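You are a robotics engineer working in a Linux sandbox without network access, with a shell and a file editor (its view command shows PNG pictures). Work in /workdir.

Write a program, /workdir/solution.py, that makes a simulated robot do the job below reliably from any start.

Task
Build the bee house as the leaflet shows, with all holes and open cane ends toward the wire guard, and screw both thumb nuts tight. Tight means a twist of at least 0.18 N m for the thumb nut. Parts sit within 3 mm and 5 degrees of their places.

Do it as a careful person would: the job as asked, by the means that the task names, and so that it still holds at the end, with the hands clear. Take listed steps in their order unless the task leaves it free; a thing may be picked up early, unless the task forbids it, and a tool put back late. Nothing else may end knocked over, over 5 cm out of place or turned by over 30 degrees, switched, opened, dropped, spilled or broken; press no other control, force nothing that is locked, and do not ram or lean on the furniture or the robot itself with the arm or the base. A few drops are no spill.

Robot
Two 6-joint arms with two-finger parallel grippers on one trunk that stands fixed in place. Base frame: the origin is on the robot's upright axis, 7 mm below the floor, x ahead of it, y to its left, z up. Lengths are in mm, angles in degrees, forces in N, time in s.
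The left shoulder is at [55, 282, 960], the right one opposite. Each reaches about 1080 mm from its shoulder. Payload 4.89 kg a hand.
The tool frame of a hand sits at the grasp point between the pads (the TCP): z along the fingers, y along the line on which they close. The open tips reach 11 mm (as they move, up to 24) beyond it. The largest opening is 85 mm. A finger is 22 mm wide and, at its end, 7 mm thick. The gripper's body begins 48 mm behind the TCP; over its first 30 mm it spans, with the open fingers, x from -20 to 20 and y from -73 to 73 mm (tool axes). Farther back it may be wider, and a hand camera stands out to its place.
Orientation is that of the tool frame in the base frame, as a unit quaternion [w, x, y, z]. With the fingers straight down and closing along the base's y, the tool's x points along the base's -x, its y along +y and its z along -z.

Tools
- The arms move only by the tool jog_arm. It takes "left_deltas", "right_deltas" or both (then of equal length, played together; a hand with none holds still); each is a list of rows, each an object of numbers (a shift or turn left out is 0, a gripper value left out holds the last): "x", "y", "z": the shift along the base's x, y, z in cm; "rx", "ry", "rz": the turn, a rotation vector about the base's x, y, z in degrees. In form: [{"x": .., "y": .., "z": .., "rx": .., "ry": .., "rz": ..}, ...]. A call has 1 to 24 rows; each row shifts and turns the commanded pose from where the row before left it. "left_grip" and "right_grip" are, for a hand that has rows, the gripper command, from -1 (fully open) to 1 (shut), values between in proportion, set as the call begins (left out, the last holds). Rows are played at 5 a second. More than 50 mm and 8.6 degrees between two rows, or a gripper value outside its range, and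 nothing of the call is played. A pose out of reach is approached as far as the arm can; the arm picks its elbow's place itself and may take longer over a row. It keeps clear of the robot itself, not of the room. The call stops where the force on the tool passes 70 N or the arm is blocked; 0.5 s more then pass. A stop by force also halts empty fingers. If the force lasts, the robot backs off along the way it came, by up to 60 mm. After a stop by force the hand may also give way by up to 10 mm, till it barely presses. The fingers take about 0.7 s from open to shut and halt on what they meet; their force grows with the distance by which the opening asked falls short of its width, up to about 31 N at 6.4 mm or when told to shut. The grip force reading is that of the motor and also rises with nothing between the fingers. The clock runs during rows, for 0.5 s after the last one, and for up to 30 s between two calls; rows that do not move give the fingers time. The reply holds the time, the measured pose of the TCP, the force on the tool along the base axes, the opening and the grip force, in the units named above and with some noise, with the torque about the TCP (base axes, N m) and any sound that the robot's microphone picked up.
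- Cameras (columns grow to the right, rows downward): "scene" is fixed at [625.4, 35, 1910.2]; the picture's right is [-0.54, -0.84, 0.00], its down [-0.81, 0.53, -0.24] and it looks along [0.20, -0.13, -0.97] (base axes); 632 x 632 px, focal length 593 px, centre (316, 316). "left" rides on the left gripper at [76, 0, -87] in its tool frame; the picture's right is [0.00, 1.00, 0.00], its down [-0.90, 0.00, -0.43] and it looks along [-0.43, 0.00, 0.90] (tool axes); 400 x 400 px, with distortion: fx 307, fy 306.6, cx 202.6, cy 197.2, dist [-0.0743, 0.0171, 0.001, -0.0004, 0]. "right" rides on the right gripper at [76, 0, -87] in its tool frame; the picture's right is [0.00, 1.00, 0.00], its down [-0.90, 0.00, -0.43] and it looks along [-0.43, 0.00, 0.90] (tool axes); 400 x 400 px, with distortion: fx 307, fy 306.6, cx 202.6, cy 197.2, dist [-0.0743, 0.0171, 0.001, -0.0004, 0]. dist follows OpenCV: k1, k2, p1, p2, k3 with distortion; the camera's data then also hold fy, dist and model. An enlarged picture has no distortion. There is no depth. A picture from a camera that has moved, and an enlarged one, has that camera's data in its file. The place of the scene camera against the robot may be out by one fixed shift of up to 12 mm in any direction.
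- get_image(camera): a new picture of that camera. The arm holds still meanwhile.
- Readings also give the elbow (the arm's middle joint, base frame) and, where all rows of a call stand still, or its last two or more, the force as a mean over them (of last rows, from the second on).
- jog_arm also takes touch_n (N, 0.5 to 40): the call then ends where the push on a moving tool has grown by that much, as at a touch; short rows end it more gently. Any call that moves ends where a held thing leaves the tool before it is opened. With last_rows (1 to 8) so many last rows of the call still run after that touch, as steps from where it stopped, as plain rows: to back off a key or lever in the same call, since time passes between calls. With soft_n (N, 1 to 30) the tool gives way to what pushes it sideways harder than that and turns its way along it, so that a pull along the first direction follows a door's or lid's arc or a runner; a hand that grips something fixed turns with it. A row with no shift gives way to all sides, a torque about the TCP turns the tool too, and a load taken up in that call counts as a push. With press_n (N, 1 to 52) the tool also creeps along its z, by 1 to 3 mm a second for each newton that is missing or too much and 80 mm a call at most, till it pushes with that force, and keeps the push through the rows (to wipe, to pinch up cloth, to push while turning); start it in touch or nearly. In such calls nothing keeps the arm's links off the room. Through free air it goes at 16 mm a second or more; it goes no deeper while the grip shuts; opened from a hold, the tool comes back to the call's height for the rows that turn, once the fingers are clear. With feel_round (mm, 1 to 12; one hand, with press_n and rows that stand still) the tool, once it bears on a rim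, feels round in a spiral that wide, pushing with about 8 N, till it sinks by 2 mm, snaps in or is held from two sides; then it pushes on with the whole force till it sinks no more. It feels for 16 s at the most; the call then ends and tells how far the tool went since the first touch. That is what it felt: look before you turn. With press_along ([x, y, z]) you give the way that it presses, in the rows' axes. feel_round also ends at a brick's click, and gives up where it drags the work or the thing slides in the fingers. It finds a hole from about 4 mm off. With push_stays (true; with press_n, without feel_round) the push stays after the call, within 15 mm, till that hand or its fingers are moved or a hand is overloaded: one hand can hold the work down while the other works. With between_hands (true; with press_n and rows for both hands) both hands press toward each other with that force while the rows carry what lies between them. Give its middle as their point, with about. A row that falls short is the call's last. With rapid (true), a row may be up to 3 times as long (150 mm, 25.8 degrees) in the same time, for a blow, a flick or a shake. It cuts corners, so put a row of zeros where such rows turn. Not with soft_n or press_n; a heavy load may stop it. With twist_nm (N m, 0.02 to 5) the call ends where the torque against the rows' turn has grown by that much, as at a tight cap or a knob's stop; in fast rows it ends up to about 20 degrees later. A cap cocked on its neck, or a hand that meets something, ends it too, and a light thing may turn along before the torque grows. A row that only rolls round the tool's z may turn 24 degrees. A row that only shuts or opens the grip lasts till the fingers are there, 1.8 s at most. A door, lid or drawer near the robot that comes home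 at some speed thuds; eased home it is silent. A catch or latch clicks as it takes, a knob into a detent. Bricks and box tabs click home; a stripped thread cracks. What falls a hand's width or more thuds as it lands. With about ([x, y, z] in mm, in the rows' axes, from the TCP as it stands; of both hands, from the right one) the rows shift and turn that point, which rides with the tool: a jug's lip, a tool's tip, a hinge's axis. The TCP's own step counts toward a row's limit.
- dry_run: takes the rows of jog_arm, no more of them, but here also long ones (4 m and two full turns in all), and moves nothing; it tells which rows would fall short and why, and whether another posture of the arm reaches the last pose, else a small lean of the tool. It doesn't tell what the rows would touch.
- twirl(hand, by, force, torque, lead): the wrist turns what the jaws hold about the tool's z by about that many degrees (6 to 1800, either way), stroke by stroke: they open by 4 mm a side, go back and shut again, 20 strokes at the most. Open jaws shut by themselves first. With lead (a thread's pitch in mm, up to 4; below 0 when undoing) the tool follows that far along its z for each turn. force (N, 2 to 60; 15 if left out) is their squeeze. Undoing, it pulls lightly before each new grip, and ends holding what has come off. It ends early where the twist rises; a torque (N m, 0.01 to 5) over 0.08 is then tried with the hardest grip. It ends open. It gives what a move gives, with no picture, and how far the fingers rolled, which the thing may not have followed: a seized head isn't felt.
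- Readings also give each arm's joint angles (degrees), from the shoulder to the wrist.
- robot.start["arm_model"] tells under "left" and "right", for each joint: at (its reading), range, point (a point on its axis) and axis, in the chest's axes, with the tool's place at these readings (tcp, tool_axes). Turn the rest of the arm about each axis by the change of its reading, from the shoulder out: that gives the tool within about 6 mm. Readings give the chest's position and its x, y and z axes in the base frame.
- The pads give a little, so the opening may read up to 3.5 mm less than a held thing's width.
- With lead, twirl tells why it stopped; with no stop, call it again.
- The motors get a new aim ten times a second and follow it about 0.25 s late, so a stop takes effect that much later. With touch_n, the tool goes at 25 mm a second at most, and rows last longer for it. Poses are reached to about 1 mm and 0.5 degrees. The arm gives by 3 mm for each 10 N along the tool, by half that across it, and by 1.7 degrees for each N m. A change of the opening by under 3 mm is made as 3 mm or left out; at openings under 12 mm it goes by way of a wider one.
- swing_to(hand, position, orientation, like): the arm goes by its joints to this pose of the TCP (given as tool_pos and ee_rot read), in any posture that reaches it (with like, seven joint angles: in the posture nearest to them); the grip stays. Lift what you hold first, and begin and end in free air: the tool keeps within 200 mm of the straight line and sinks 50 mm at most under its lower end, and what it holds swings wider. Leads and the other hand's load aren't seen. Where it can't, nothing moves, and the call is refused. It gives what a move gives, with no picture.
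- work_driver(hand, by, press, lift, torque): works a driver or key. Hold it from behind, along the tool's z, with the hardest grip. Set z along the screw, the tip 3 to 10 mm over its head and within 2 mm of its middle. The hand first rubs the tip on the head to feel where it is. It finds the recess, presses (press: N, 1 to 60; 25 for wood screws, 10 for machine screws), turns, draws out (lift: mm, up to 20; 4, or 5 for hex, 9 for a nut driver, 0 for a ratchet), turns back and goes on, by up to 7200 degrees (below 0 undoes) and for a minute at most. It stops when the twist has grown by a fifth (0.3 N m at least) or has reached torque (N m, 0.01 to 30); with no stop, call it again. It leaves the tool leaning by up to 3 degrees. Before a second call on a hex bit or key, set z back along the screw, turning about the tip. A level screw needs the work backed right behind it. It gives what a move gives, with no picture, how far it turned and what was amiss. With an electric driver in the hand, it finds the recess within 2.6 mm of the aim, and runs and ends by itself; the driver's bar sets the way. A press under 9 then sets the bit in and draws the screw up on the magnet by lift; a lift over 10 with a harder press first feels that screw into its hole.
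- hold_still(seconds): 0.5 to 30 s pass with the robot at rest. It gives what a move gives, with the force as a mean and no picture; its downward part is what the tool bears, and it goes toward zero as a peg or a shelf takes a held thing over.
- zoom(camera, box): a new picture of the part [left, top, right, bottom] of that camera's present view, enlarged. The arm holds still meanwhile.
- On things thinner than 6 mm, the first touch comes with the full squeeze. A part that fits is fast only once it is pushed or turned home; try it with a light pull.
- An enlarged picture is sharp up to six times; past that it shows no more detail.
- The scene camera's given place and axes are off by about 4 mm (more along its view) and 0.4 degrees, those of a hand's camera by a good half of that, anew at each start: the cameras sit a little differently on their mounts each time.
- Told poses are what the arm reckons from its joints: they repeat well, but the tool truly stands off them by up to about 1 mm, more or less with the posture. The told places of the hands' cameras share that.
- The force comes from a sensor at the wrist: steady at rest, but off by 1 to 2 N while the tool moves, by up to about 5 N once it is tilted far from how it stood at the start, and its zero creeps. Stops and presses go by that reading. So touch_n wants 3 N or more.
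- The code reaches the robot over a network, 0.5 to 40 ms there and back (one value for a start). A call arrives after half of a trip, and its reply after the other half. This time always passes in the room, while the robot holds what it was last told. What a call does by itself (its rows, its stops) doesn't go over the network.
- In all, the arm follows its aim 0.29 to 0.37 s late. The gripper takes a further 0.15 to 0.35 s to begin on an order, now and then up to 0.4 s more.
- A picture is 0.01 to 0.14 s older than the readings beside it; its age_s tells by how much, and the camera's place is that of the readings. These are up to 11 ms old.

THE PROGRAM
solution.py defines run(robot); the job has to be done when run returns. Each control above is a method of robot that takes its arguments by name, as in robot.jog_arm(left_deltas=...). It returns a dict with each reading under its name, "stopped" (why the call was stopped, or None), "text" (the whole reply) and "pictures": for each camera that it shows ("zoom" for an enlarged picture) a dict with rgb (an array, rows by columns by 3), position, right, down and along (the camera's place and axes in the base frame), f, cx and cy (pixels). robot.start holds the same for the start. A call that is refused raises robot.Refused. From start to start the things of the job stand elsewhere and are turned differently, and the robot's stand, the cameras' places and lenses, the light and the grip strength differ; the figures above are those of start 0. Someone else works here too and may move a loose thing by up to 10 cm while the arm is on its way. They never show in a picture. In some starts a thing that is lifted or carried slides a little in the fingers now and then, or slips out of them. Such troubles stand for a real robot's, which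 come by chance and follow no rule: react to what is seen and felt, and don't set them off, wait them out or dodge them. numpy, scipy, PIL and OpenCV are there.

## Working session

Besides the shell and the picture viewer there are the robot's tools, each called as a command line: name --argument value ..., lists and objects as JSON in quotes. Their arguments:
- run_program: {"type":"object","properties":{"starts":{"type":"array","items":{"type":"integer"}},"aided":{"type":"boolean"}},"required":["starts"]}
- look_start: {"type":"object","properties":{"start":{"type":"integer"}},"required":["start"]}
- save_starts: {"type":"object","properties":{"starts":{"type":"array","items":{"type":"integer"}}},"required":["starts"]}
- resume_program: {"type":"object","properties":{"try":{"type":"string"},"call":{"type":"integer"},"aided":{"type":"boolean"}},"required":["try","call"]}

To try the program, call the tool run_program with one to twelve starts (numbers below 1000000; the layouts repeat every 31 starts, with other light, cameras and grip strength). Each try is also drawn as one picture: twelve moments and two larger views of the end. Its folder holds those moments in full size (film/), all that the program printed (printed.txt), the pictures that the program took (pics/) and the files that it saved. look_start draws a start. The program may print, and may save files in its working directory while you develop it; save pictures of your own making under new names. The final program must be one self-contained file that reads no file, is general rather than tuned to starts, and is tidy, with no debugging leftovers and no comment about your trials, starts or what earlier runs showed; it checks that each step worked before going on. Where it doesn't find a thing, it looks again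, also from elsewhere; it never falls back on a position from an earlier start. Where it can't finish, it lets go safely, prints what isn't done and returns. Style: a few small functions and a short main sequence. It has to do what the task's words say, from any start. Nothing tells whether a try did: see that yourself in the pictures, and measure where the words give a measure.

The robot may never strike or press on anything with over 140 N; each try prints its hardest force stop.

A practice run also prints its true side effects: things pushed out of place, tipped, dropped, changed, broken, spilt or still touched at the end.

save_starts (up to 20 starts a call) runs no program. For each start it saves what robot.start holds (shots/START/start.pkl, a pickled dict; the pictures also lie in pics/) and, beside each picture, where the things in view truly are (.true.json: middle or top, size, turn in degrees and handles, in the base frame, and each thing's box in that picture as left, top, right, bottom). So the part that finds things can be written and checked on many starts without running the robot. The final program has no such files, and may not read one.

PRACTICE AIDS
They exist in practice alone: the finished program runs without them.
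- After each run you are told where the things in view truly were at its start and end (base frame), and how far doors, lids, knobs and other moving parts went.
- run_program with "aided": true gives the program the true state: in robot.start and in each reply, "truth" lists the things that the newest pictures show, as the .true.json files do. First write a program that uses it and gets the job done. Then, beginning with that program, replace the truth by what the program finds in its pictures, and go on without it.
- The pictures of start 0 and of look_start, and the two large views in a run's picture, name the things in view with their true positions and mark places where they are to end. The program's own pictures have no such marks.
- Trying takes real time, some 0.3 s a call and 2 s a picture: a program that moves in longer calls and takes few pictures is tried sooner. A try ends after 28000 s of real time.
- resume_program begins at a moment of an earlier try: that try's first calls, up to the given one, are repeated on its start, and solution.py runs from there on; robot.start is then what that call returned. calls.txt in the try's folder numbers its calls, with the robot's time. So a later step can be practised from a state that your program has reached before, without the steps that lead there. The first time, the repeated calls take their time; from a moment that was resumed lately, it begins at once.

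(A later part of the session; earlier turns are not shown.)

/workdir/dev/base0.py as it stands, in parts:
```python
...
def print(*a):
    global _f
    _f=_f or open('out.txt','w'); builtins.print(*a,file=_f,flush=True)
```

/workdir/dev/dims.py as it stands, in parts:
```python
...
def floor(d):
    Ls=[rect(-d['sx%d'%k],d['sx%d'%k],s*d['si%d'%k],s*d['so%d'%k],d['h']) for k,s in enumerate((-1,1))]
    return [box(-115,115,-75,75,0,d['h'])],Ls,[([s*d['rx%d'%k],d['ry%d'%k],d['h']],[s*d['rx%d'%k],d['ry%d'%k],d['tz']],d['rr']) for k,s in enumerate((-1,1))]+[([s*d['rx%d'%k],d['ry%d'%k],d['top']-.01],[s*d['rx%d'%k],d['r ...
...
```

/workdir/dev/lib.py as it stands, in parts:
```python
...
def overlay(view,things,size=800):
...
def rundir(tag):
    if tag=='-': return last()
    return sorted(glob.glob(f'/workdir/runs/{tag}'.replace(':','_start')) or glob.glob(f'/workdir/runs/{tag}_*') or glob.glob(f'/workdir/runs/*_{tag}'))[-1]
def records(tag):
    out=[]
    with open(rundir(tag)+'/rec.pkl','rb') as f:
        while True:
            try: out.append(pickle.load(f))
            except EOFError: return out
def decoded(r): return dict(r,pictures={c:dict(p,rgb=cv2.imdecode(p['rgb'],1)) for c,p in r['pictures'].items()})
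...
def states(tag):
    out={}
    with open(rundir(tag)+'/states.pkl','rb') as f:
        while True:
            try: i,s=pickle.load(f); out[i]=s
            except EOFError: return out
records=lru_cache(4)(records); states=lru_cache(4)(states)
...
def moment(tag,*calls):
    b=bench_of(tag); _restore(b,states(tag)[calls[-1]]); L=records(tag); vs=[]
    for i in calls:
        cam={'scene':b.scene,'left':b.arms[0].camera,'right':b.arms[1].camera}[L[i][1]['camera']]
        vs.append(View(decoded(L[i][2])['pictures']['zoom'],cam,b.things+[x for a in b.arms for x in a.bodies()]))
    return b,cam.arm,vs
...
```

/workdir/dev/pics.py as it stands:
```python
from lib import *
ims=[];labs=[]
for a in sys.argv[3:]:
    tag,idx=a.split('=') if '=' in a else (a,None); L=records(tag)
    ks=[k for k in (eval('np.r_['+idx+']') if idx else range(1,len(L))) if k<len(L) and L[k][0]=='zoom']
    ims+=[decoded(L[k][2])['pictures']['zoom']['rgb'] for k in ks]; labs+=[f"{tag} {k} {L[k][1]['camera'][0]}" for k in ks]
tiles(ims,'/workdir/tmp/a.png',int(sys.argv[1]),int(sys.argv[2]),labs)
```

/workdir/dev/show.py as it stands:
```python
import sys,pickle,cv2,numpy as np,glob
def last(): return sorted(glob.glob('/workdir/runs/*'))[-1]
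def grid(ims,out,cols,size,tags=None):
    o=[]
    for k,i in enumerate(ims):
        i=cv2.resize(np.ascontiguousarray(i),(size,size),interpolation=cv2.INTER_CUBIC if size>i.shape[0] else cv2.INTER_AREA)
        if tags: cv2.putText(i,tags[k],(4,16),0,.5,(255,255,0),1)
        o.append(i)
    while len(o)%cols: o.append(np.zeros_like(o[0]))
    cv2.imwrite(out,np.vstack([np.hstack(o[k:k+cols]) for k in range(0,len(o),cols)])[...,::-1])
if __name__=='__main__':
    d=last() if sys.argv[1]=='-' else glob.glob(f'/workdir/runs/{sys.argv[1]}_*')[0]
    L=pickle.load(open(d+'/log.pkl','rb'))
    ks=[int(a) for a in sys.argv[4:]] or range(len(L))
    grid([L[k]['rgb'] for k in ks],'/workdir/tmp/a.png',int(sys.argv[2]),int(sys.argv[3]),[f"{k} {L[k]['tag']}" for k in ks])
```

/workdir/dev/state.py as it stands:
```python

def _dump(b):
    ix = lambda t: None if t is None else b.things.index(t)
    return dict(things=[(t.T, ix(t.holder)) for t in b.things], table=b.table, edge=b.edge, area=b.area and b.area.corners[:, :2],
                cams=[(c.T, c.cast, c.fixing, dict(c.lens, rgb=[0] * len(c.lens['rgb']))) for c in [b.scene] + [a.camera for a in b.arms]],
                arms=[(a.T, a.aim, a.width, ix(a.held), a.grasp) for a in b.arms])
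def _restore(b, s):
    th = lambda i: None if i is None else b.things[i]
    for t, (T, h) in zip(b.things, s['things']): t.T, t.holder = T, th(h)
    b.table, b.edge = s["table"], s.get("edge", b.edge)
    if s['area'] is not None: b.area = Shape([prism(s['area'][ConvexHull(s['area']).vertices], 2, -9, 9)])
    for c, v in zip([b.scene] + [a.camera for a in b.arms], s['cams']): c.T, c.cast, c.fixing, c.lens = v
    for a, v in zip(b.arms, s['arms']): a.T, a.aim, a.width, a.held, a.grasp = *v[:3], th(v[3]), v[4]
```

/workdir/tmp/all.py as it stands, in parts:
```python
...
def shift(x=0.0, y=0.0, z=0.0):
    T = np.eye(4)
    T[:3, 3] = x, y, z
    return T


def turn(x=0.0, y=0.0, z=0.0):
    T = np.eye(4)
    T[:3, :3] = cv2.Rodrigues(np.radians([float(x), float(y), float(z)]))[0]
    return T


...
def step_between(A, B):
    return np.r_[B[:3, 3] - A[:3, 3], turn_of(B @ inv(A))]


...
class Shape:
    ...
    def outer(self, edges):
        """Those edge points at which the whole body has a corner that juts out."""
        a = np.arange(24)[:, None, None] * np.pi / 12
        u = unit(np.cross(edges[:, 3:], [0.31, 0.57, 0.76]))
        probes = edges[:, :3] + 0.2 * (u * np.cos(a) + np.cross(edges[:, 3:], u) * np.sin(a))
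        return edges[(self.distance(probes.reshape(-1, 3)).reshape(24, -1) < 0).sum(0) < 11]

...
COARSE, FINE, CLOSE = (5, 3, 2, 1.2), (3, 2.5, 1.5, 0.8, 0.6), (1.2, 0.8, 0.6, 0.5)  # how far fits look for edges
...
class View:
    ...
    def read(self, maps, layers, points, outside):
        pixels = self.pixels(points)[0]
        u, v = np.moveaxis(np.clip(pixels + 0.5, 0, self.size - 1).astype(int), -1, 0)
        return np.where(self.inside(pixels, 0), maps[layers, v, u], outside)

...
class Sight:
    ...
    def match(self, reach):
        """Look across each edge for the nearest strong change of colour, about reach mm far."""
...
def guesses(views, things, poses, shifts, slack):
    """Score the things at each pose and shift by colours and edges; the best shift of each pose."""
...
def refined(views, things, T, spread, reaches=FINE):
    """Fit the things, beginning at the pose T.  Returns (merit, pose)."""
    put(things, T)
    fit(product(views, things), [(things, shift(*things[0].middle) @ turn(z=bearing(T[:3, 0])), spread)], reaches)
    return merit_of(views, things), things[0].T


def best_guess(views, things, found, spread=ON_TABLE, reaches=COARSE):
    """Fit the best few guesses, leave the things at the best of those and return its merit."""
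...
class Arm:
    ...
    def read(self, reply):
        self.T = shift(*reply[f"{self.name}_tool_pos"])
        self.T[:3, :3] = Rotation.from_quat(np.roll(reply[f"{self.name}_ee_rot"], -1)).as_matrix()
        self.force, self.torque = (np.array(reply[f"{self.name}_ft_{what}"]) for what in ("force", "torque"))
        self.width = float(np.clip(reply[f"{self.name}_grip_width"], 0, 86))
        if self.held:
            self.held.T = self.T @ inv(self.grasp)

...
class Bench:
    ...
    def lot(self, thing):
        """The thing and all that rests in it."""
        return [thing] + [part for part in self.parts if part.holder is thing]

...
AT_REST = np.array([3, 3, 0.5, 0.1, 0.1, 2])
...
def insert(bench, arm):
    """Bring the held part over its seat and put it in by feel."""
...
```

```bash
cd /workdir/dev && python pics.py 3 500 026:204=125:140 && python seats.py 026 | tail -40
```

```text
green tray 12 left [1.3 1.6 1.9 2.4 3.1 3.4]
   blocked 204:5.2
drilled block 24 left [1.  1.2 1.6 2.2 2.6 3.1]
   merit [0.38 0.68 0.86 0.88 0.89] [(3.1, 0.38, 0.57, '026:204', '139'), (1.5, 0.81, 0.81, '026:201', '161'), (1.2, 0.86, 0.0, '026:201', '134'), (1.6, 0.86, 0.0, '026:202', '110'), (1.7, 0.86, 0.0, '026:209', '113'), (1.0, 0.86, 0.0, '026:211', '144')]
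   blocked 201:10.0 203:10.5 203:9.9 203:10.6 204:7.4
yellow tray 12 left [1.5 1.8 2.2 3.1 3.6 3.9]
   blocked 204:5.1 204:5.1 204:4.5 204:5.5 204:4.6 204:4.2 209:6.0
thick cane 48 left [0.4 0.9 1.8 2.3 2.7 3. ]
   merit [0.58 0.76 0.78 0.84 0.88] [(3.0, 0.58, 0.56, '026:209', '191'), (1.2, 0.76, 0.81, '026:202', '220'), (0.8, 0.76, 0.77, '026:207', '211'), (1.8, 0.77, 0.86, '026:201', '205'), (0.4, 0.77, 0.86, '026:204', '262'), (1.5, 0.78, 0.78, '026:204', '319')]
   blocked 201:10.4 204:10.4 210:12.3
blue tray 12 left [1.1 1.3 1.8 2.6 2.7 2.7]
   blocked 
thin cane 60 left [-0.1  0.8  1.4  2.4  2.6  2.6]
   merit [0.56 0.65 0.68 0.77 0.84] [(1.4, 0.56, 0.57, '026:209', '313'), (0.9, 0.61, 0.71, '026:204', '354'), (2.2, 0.66, 0.66, '026:201', '383'), (2.4, 0.66, 0.64, '026:209', '295'), (2.5, 0.66, 0.66, '026:211', '344'), (0.7, 0.68, 0.71, '026:201', '347')]
   blocked 
wire guard 11 left [3.5 3.7 4.2 5.1 6.  6.4]
   blocked 210:-0.4
back panel 11 left [3.3 3.9 4.9 5.2 6.3 6.8]
   blocked 202:0.0 202:0.3 207:0.0
roof 11 left [1.1 1.2 1.7 2.6 3.4 3.8]
   blocked 203:56.5
thumb nut 22 left [-1.1  0.8  1.3  1.9  2.   2. ]
   blocked 201:5.9 201:7.7 201:7.4 201:5.5 201:5.3 201:7.3 201:6.2 201:8.3 201:7.3 201:6.8 201:8.4 201:5.4
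```

View /workdir/tmp/a.png

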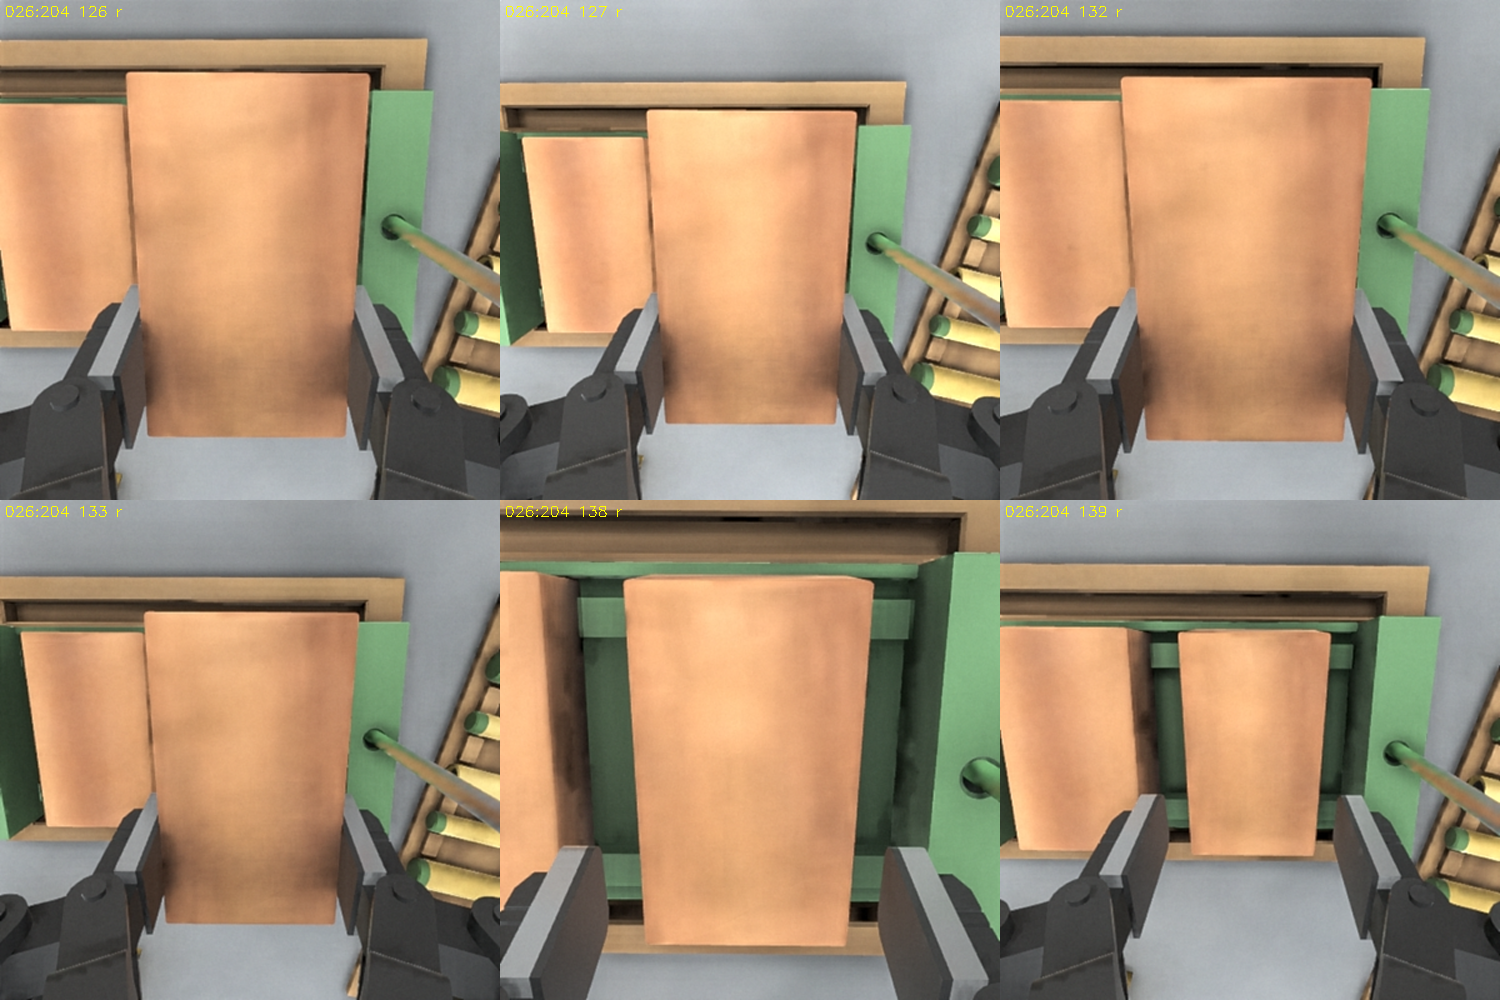

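```bash
cd /workdir && cat dev/seats.py; cat > tmp/t_seat.py <<'EOF'
import sys; sys.path.insert(0,"/workdir/dev")
from lib import *
import lib,re
lib.note=lambda *a:None
from multiprocessing import Pool
def one(tag):
    out=[]; lines=open(rundir(tag)+'/out.txt').read().split('\n')
    for l,n in zip(lines,lines[1:]):
        m=re.match(r'\[(\d+) \d+s\] recheck (drilled block|thick cane|thin cane)',l)
        if m and 'seated?' in n:
            i=int(m[1]); b,arm,vs=moment(tag,i-1,i)
            part=next(p for p in b.parts if p.name==m[2] and p.holder is None)
            refined(vs,b.house+[part],b.floor.T,AT_REST)
            T0=part.T
            merit,T=refined(vs[:1],[part],T0,AT_REST/6,CLOSE)
            poses=[T@shift(z=4.2*abs(s))@turn(x=5.4*s) for s in (-1,0,1)]
            other=best_guess(vs[:1],[part],guesses(vs[:1],[part],poses,np.outer(np.arange(-9,10),T[:3,1]),2.5),np.array([3,3,1,2,0.1,2]),FINE)
            out.append((tag,i,part.name,round(merit,2),round(other,2),step_between(np.eye(4),inv(T0)@part.T)))
    return out
if __name__=='__main__':
    tags=[f'026:{s}' for s in range(200,212)]
    with Pool(4) as p: R=sum(p.map(one,tags),[])
    for r in R:
        if r[4]>r[3]+0.07 or abs(r[5][3])>2 : print(*r)
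    print(len(R))
EOF
nproc; time python tmp/t_seat.py
```

```text
import glob,re,sys,numpy as np,collections
R=collections.defaultdict(list); B=collections.defaultdict(list)
for d in sorted(sum([glob.glob(f'/workdir/runs/{t}_*') for t in sys.argv[1:]],[])):
    left=m=None; on=False
    for l in open(d+'/out.txt'):
        w=l.split('] ',1)[-1].split(); 
        if not w or not l.startswith('['): continue
        call=l[1:].split()[0]
        if w[0]=='direct': on=True
        elif w[0]=='TROUBLE': on=False
        elif w[0]=='lowered': left=float(w[3]); m=None
        elif w[0]=='recheck': m=[float(x) for x in re.findall(r' ([\d.]+) ([\d.]+) \[',l)[0]]
        elif w[0]=='BLOCKED': B[re.match(r'[a-z ]+',' '.join(w[1:])).group().strip()].append((d.split('t')[-1],round(left,1)))
        elif w[0]=='seated?' and on: R[re.match(r'[a-z ]+',' '.join(w[1:])).group().strip()].append((left,m and m[0],m and m[1],d.split('/')[-1].replace('_start',':'),call)); on=False
for k,v in R.items():
    L=np.array([x[0] for x in v]); print(k,len(v),'left',np.percentile(L,[0,10,50,90,97,100]).round(1))
    if v[0][1]: print('   merit',np.percentile([x[1] for x in v],[0,3,10,50,90]).round(2),sorted(v,key=lambda x:x[1])[:6])
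    print('   blocked',' '.join(f'{a}:{b}' for a,b in B[k]))
2
026:200 306 thin cane 0.77 0.85 [ 0.01 -0.9   0.03 -1.42 -0.    0.08]
026:201 205 thick cane 0.77 0.87 [-0.26  0.04  0.4  -0.68  0.   -0.27]
026:201 347 thin cane 0.68 0.78 [ 0.48 -0.11  0.04 -0.94  0.   -0.3 ]
026:202 220 thick cane 0.76 0.86 [ 0.41 -1.31  0.82 -1.25 -0.    0.02]
026:203 208 thick cane 0.84 0.93 [ 0.78  0.04 -0.09 -1.63 -0.    0.12]
026:203 225 thick cane 0.79 0.87 [ 0.07  0.2  -0.61 -1.07 -0.   -0.02]
026:203 313 thin cane 0.73 0.83 [ 0.04 -0.18 -0.43 -1.47  0.   -0.06]
026:203 345 thin cane 0.72 0.82 [-0.03 -0.11 -0.65 -1.58 -0.    0.11]
026:204 139 drilled block 0.38 0.85 [0.12 1.54 3.72 5.46 0.   0.06]
026:204 262 thick cane 0.77 0.85 [ 0.04 -2.27  0.02  2.08 -0.   -0.16]
026:204 281 thick cane 0.84 0.86 [-0.04 -1.6   0.95  2.26 -0.   -0.1 ]
026:204 301 thick cane 0.87 0.8 [-0.04 -1.12  0.98  2.32 -0.01 -0.17]
026:204 319 thick cane 0.78 0.81 [ 0.11 -0.17  0.12  3.84  0.   -0.03]
026:204 354 thin cane 0.61 0.77 [-0.1  -1.21 -0.71 -0.13  0.    0.3 ]
026:204 390 thin cane 0.68 0.77 [-0.04 -1.02  0.14  1.88 -0.   -0.03]
026:204 426 thin cane 0.7 0.78 [ 0.48  0.14 -0.62  4.97 -0.   -0.01]
026:205 195 thick cane 0.78 0.83 [-0.32  0.99  3.45  5.78 -0.01 -0.19]
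026:205 277 thin cane 0.74 0.84 [ 0.19 -1.59  0.21 -1.08  0.   -0.13]
026:206 210 thick cane 0.78 0.86 [-0.37 -0.27  0.07  1.88 -0.    0.  ]
026:207 276 thin cane 0.69 0.82 [ 0.52 -0.56 -0.39 -1.74 -0.    0.1 ]
026:207 292 thin cane 0.72 0.82 [ 0.09 -0.47 -0.33 -1.8  -0.   -0.12]
026:208 164 thick cane 0.85 0.59 [0.09 0.3  1.08 2.36 0.   0.08]
026:208 264 thin cane 0.75 0.85 [ 0.05 -0.57  0.17 -1.08 -0.    0.06]
026:209 191 thick cane 0.58 0.69 [-0.42  6.2   0.71 -1.65 -0.    0.05]
026:209 207 thick cane 0.88 0.62 [-0.26  0.71  1.22  2.37  0.    0.17]
026:209 227 thick cane 0.78 0.88 [-0.   -0.94  0.48 -1.09  0.   -0.26]
026:209 313 thin cane 0.56 0.64 [0.09 1.05 0.56 2.03 0.   0.09]
026:210 231 thick cane 0.78 0.86 [-0.1  -1.06  0.68 -1.2   0.   -0.16]
026:211 179 thick cane 0.79 0.87 [ 0.02 -0.7   0.18 -0.87 -0.    0.12]
026:211 344 thin cane 0.66 0.74 [ 0.67  0.45  0.15  1.48 -0.   -0.11]
132
real	0m36.320s
user	1m9.303s
sys	0m1.144s
```

```bash
cd /workdir/dev && python pics.py 3 520 026:209=190,191,206,312 026:205=194 026:204=353
```

```text
(no output)
```

View /workdir/tmp/a.png

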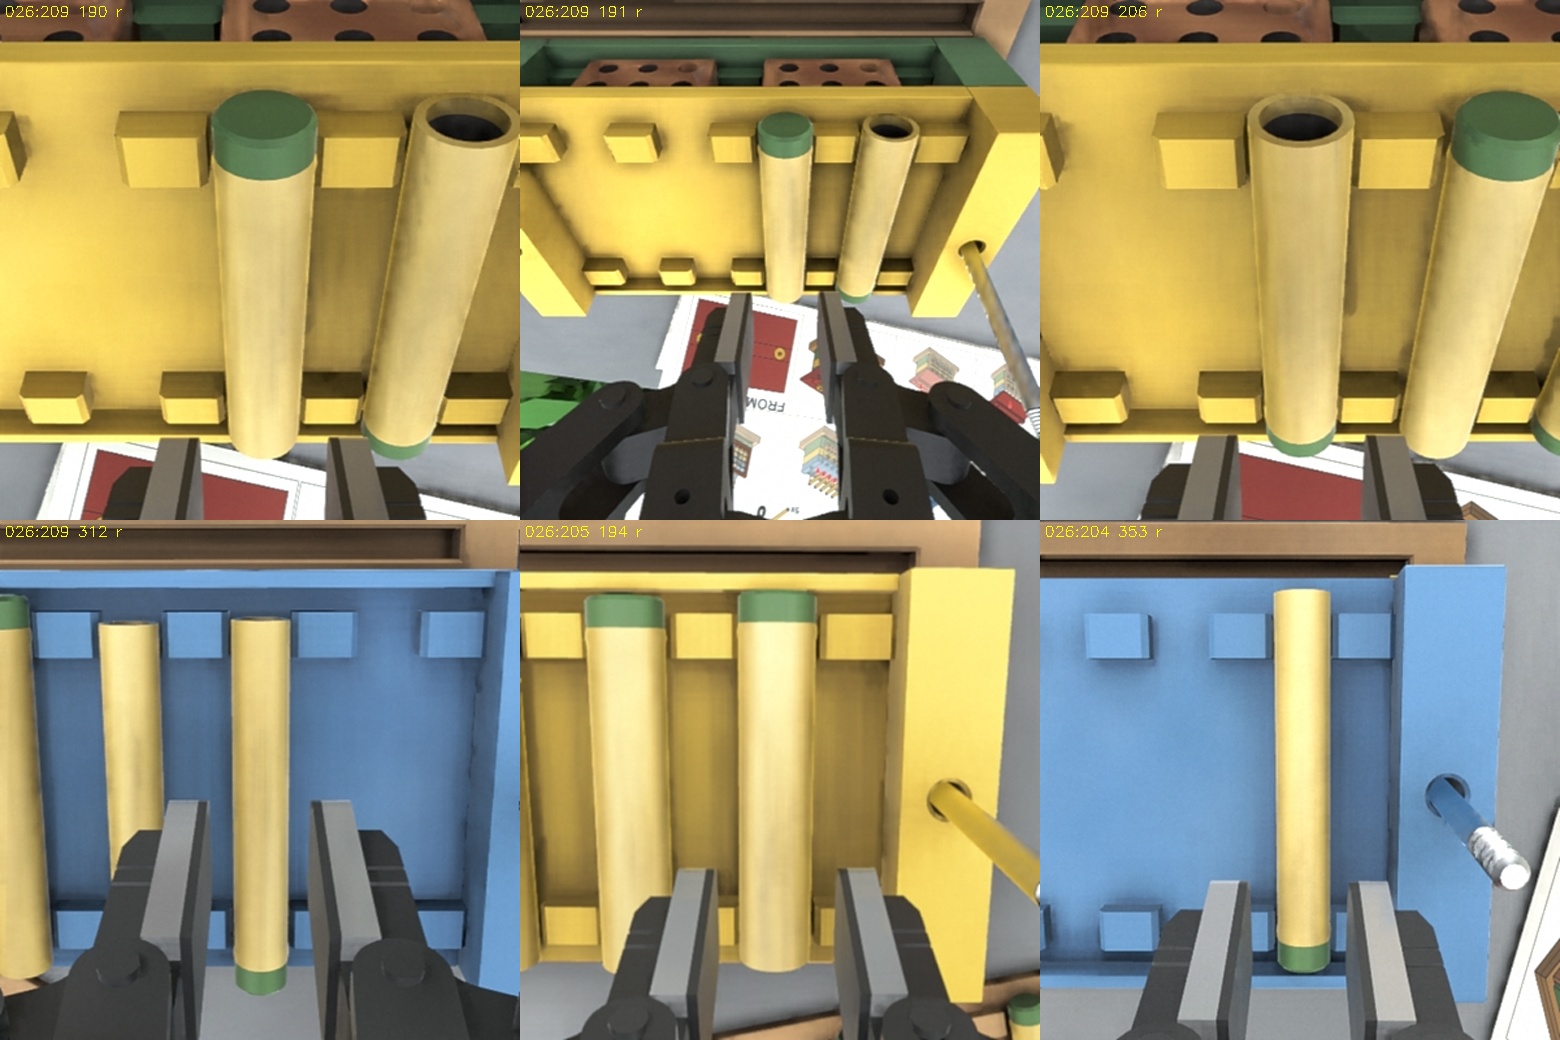

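```bash
cd /workdir && cat > dev/layers.py <<'EOF'
# layers.py RUN -> tmp/a.png: the last look at each layer of each try
from lib import *
import re
ims=[];labs=[]
for d in sorted(sum([glob.glob(f'/workdir/runs/{t}_*') if ':' not in t else [rundir(t)] for t in sys.argv[1:]],[])):
    tag=d.split('/')[-1].replace('_start',':'); L=records(tag); txt=open(d+'/out.txt').read()
    for nxt in ('yellow tray','blue tray','wire guard'):
        m=re.search(r'\[(\d+) \d+s\] seated\? '+nxt,txt)
        k=int(m[1]) if m else 0
        ims.append(decoded(L[k][2])['pictures']['zoom']['rgb'] if k and L[k][0]=='zoom' else np.zeros((9,9,3),'u1')); labs.append(f'{tag} {k}')
tiles(ims,'/workdir/tmp/a.png',6,320,labs)
EOF
cd dev && python layers.py 026; grep -h -E "\] (thick|thin) cane" ../runs/026_start209/out.txt; grep -E "cane" ../runs/026_start209/out.txt | grep -E "confirm|recheck|inspect" | cut -c1-120
```

```text
[65 173s] thick cane 0.9 [  35.98   -3.65   15.      0.     -0.   -179.24]
[65 173s] thick cane 0.88 [ -99.73   -5.53   15.      0.     -0.   -179.3 ]
[65 173s] thick cane 0.86 [ 102.12   -2.69   15.      0.     -0.   -179.17]
[65 173s] thick cane 0.62 [ -30.18   -1.67   15.      0.     -0.   -179.35]
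[65 173s] thin cane 0.83 [ 132.45   -2.36   12.5     0.     -0.   -179.19]
[65 173s] thin cane 0.7 [-132.3    -0.39   12.5    -0.     -0.      0.75]
[65 173s] thin cane 0.89 [66.33 -4.73 12.5  -0.   -0.    0.77]
[65 173s] thin cane 0.9 [ -66.1    -5.11   12.5     0.     -0.   -179.36]
[65 173s] thin cane 0.69 [ 0.06  1.26 12.5  -0.   -0.    0.74]
[51 136s] inspect cane rack right 0.45 [ 706.42 -339.59    0.     -0.      0.     67.66] True
[157 392s] confirm thick cane 0.88 [ 0.14  0.21 -0.34  0.02  0.05  0.04]
[164 406s] recheck thick cane 0.81 0.83 [ 0.01 -0.67  0.56 -0.35 -0.   -0.01]
[174 419s] recheck thick cane 0.88 0 [ 0.  0. -0.  0. -0. -0.]
[177 428s] confirm thick cane 0.59 [ 3.17 -1.03  0.31  0.    0.01  0.1 ]
[184 441s] recheck thick cane 0.56 0.57 [-0.05 -0.32  1.15  0.93  0.01  0.05]
[191 451s] recheck thick cane 0.58 0.56 [-0.02  7.53  0.35 -0.    0.   -0.02]
[193 456s] confirm thick cane 0.88 [-0.29  0.07 -0.27  0.02  0.04 -0.01]
[199 469s] recheck thick cane 0.83 0.65 [ 0.07  0.09  1.17  1.39  0.   -0.08]
[207 480s] recheck thick cane 0.88 0 [ 0.  0.  0. -0. -0. -0.]
[209 485s] confirm thick cane 0.88 [ 0.29  0.35 -0.33  0.02  0.05 -0.07]
[216 501s] recheck thick cane 0.82 0.82 [-0.02  0.13 -0.09  0.06  0.   -0.02]
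[227 515s] recheck thick cane 0.78 0.83 [ 0.01 -0.02 -0.07 -0.02  0.   -0.05]
[246 558s] confirm thin cane 0.87 [ 0.57  0.82 -0.44  0.02  0.05  0.08]
[252 572s] recheck thin cane 0.79 0.79 [-0.01 -0.01  0.02 -0.04 -0.   -0.01]
[260 582s] recheck thin cane 0.85 0 [-0.  0.  0.  0. -0.  0.]
[262 590s] confirm thin cane 0.86 [ 0.25  0.52 -0.44  0.02  0.04 -0.07]
[269 605s] recheck thin cane 0.8 0.78 [-0.01 -0.2   0.21 -0.17 -0.   -0.01]
[277 615s] recheck thin cane 0.8 0.85 [ 0.    0.03 -0.17 -0.02  0.   -0.01]
[279 621s] confirm thin cane 0.72 [-0.17  1.33  0.03  0.    0.01 -0.03]
[287 639s] recheck thin cane 0.45 0.5 [  0.16  -3.62 -13.2  -46.51  -0.06   0.05]
[295 650s] recheck thin cane 0.66 0.64 [-0.01  0.03  0.17  0.    0.   -0.  ]
[298 658s] confirm thin cane 0.67 [-0.08  0.81  0.13  0.   -0.    0.03]
[305 675s] recheck thin cane 0.45 0.56 [ 0.1  -0.69 -5.93 -5.17 -0.01 -0.23]
[313 685s] recheck thin cane 0.56 0.57 [ 0.01  0.06  0.17  0.   -0.    0.04]
[316 695s] confirm thin cane 0.85 [-0.48  0.67  0.09  0.    0.01 -0.07]
[329 726s] confirm thin cane 0.88 [ 0.02 -0.66 -0.45  0.05 -0.02 -0.08]
[336 743s] recheck thin cane 0.79 0.59 [-0.07 -1.51 -0.42 -2.63  0.03  0.12]
[344 754s] recheck thin cane 0.83 0.84 [ 0.01  0.04 -0.17 -0.03 -0.   -0.  ]
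```

View /workdir/tmp/a.png

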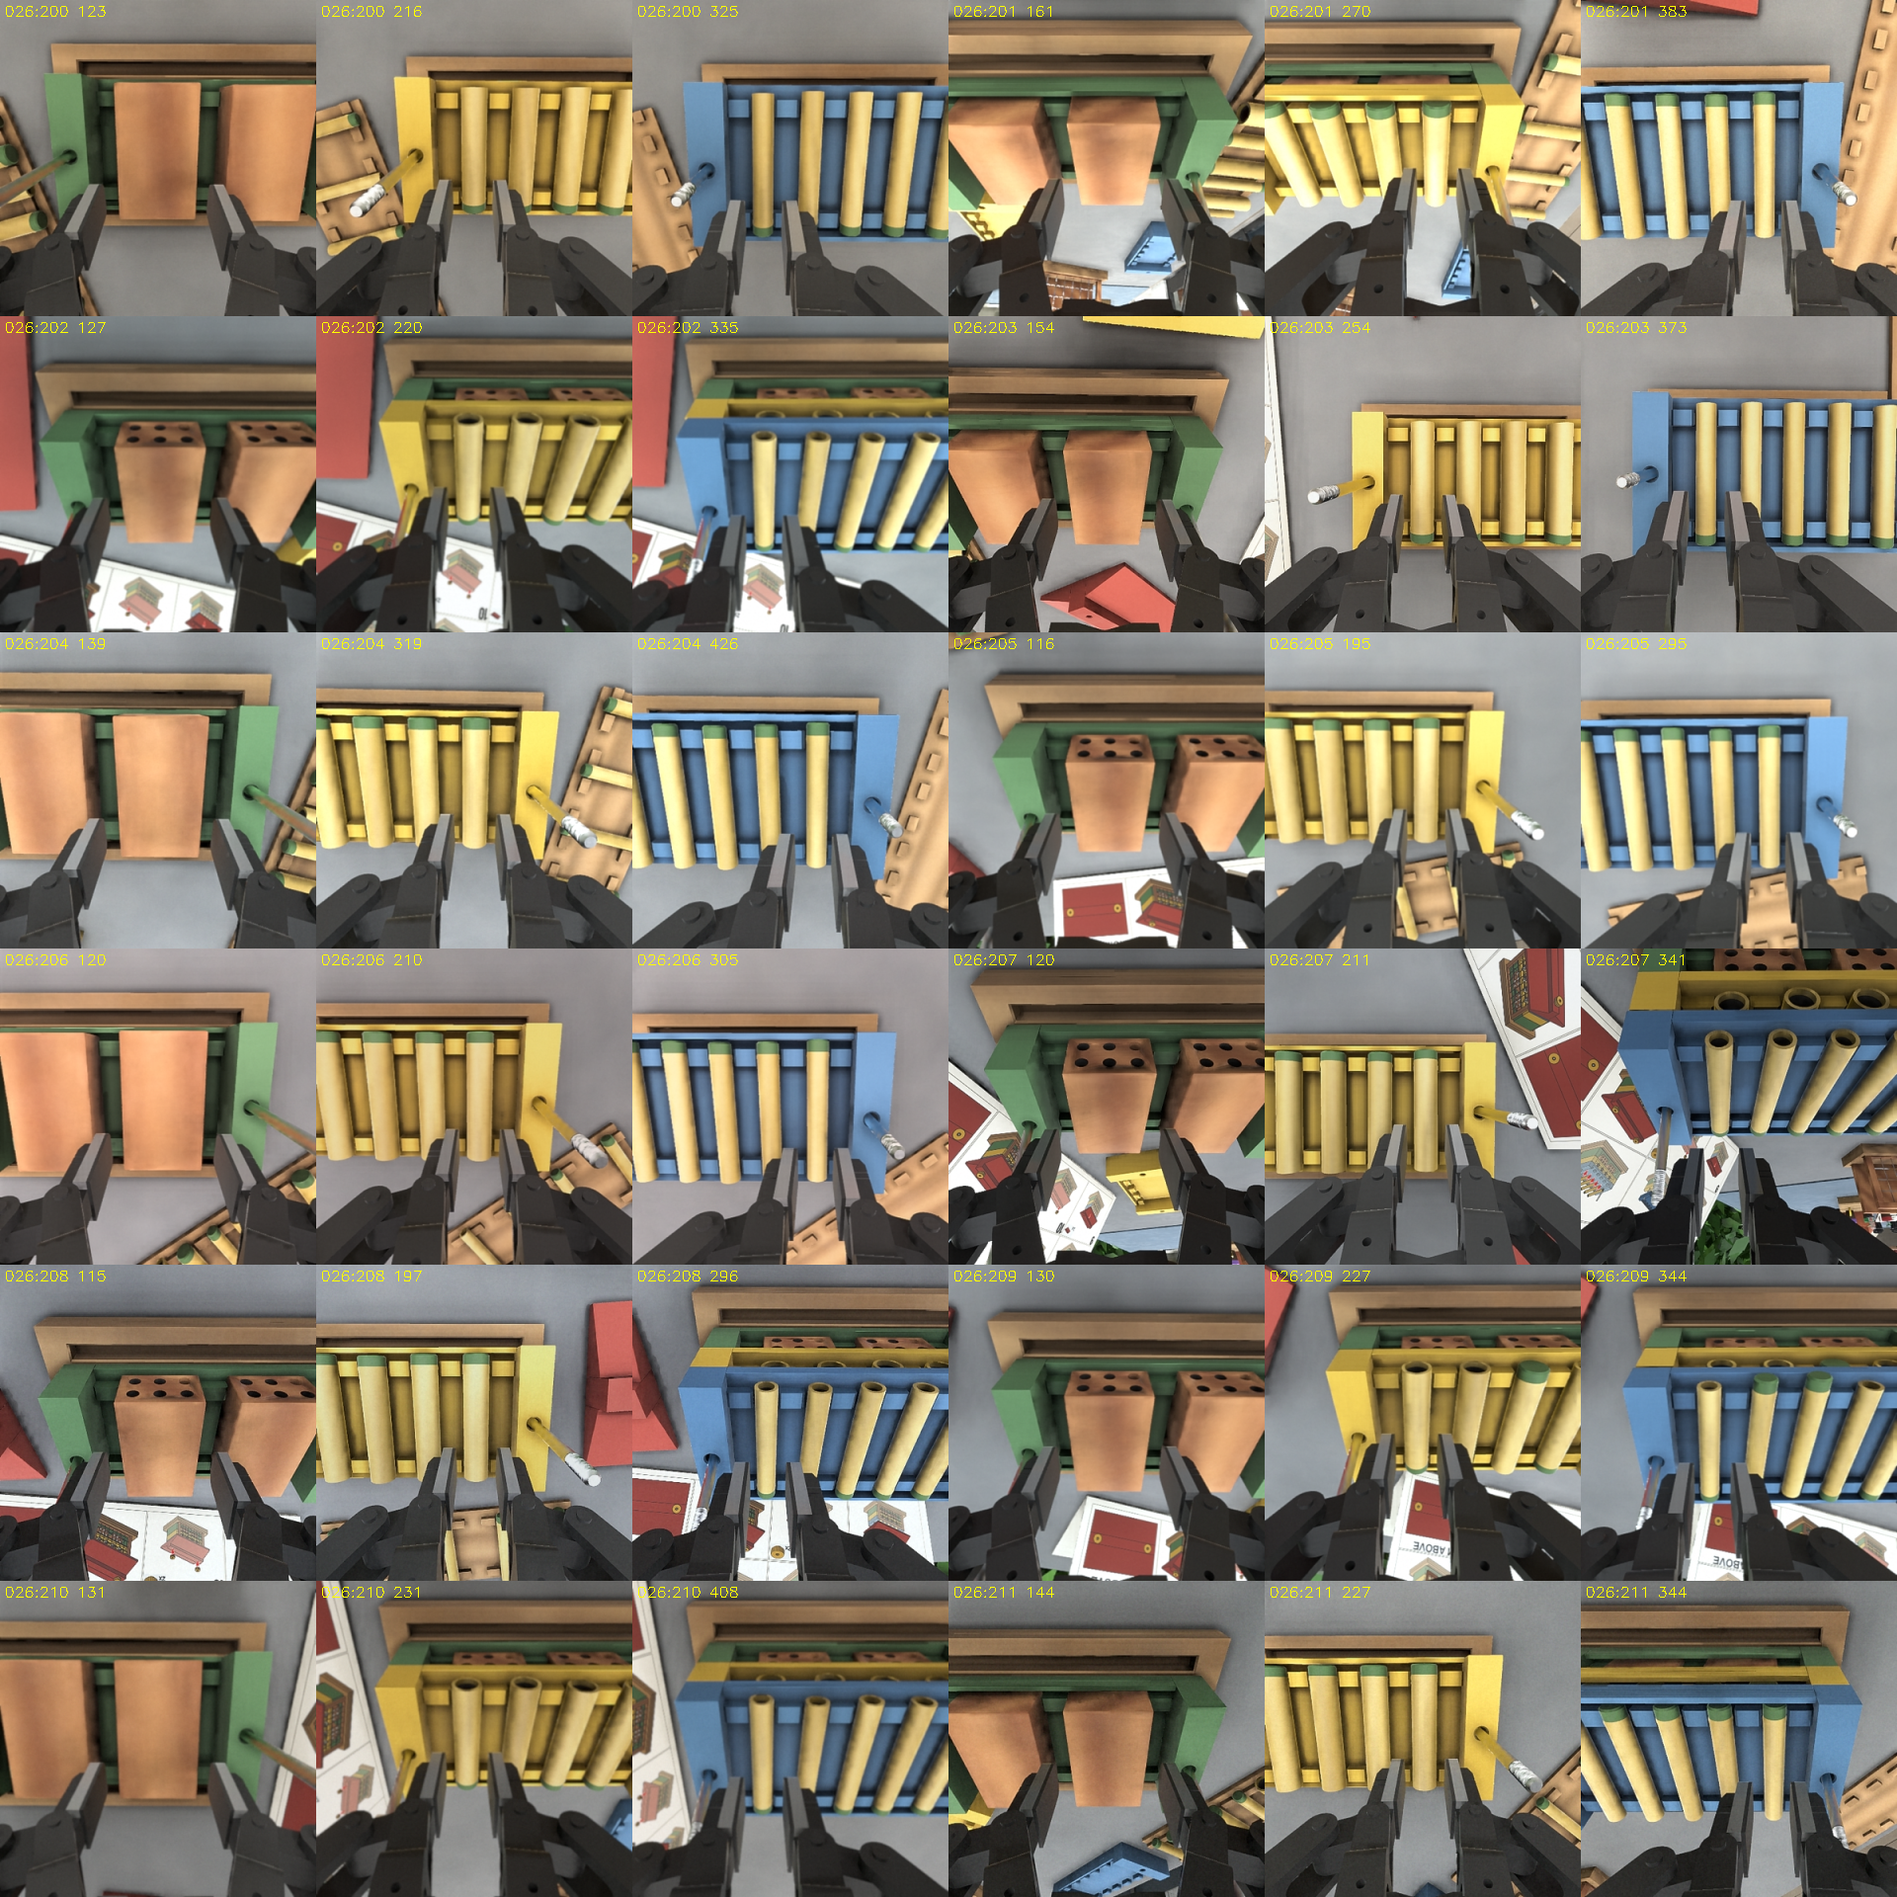

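```bash
cd /workdir && grep -h "inspect cane rack" runs/026_*/out.txt | cut -c1-110; cat > tmp/t_rack.py <<'EOF'
import sys; sys.path.insert(0,"/workdir/dev")
from lib import *
S=states('026:209'); k=min(i for i in S if i>65)
b,arm,vs=moment('026:209',51); v=vs[0]
for t,(T,h) in zip(b.things,S[k]['things']): t.T=T
cv2.imwrite('/workdir/tmp/a.png',overlay(v,b.lot(b.rack),1300)[:,:,::-1])
EOF
python tmp/t_rack.py
```

```text
[47 129s] inspect cane rack right 0.45 [ 672.96 -186.57    0.      0.      0.     83.87] True
[50 143s] inspect cane rack right 0.71 [719.65   4.01   0.     0.     0.   -81.18] True
[48 132s] inspect cane rack right 0.7 [ 686.8  -133.83    0.      0.     -0.    -93.43] True
[50 140s] inspect cane rack left 0.69 [725.74  46.89   0.    -0.    -0.   -84.14] True
[48 135s] inspect cane rack right 0.55 [ 640.48 -237.4     0.     -0.      0.     78.48] True
[50 138s] inspect cane rack right 0.56 [ 673.19 -212.44    0.     -0.     -0.     84.01] True
[51 143s] inspect cane rack right 0.68 [ 696.51 -114.98    0.      0.      0.    -91.89] True
[47 129s] inspect cane rack right 0.67 [651.     3.27   0.     0.    -0.   -84.43] True
[47 132s] inspect cane rack right 0.67 [ 712.98 -133.94    0.     -0.     -0.    -88.4 ] True
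[51 136s] inspect cane rack right 0.45 [ 706.42 -339.59    0.     -0.      0.     67.66] True
[51 140s] inspect cane rack right 0.37 [ 655.13 -317.39   -0.      0.     -0.     84.29] True
[66 203s] inspect cane rack right 0.51 [ 658.08 -318.49    0.     -0.      0.     85.65] True
[70 225s] inspect cane rack right 0.67 [ 657.9  -318.7     0.      0.     -0.    -94.34] True
[74 238s] inspect cane rack right 0.67 [ 657.93 -318.54    0.      0.     -0.    -94.34] True
[50 138s] inspect cane rack right 0.55 [ 656.99 -287.19    0.     -0.      0.     83.57] True
```

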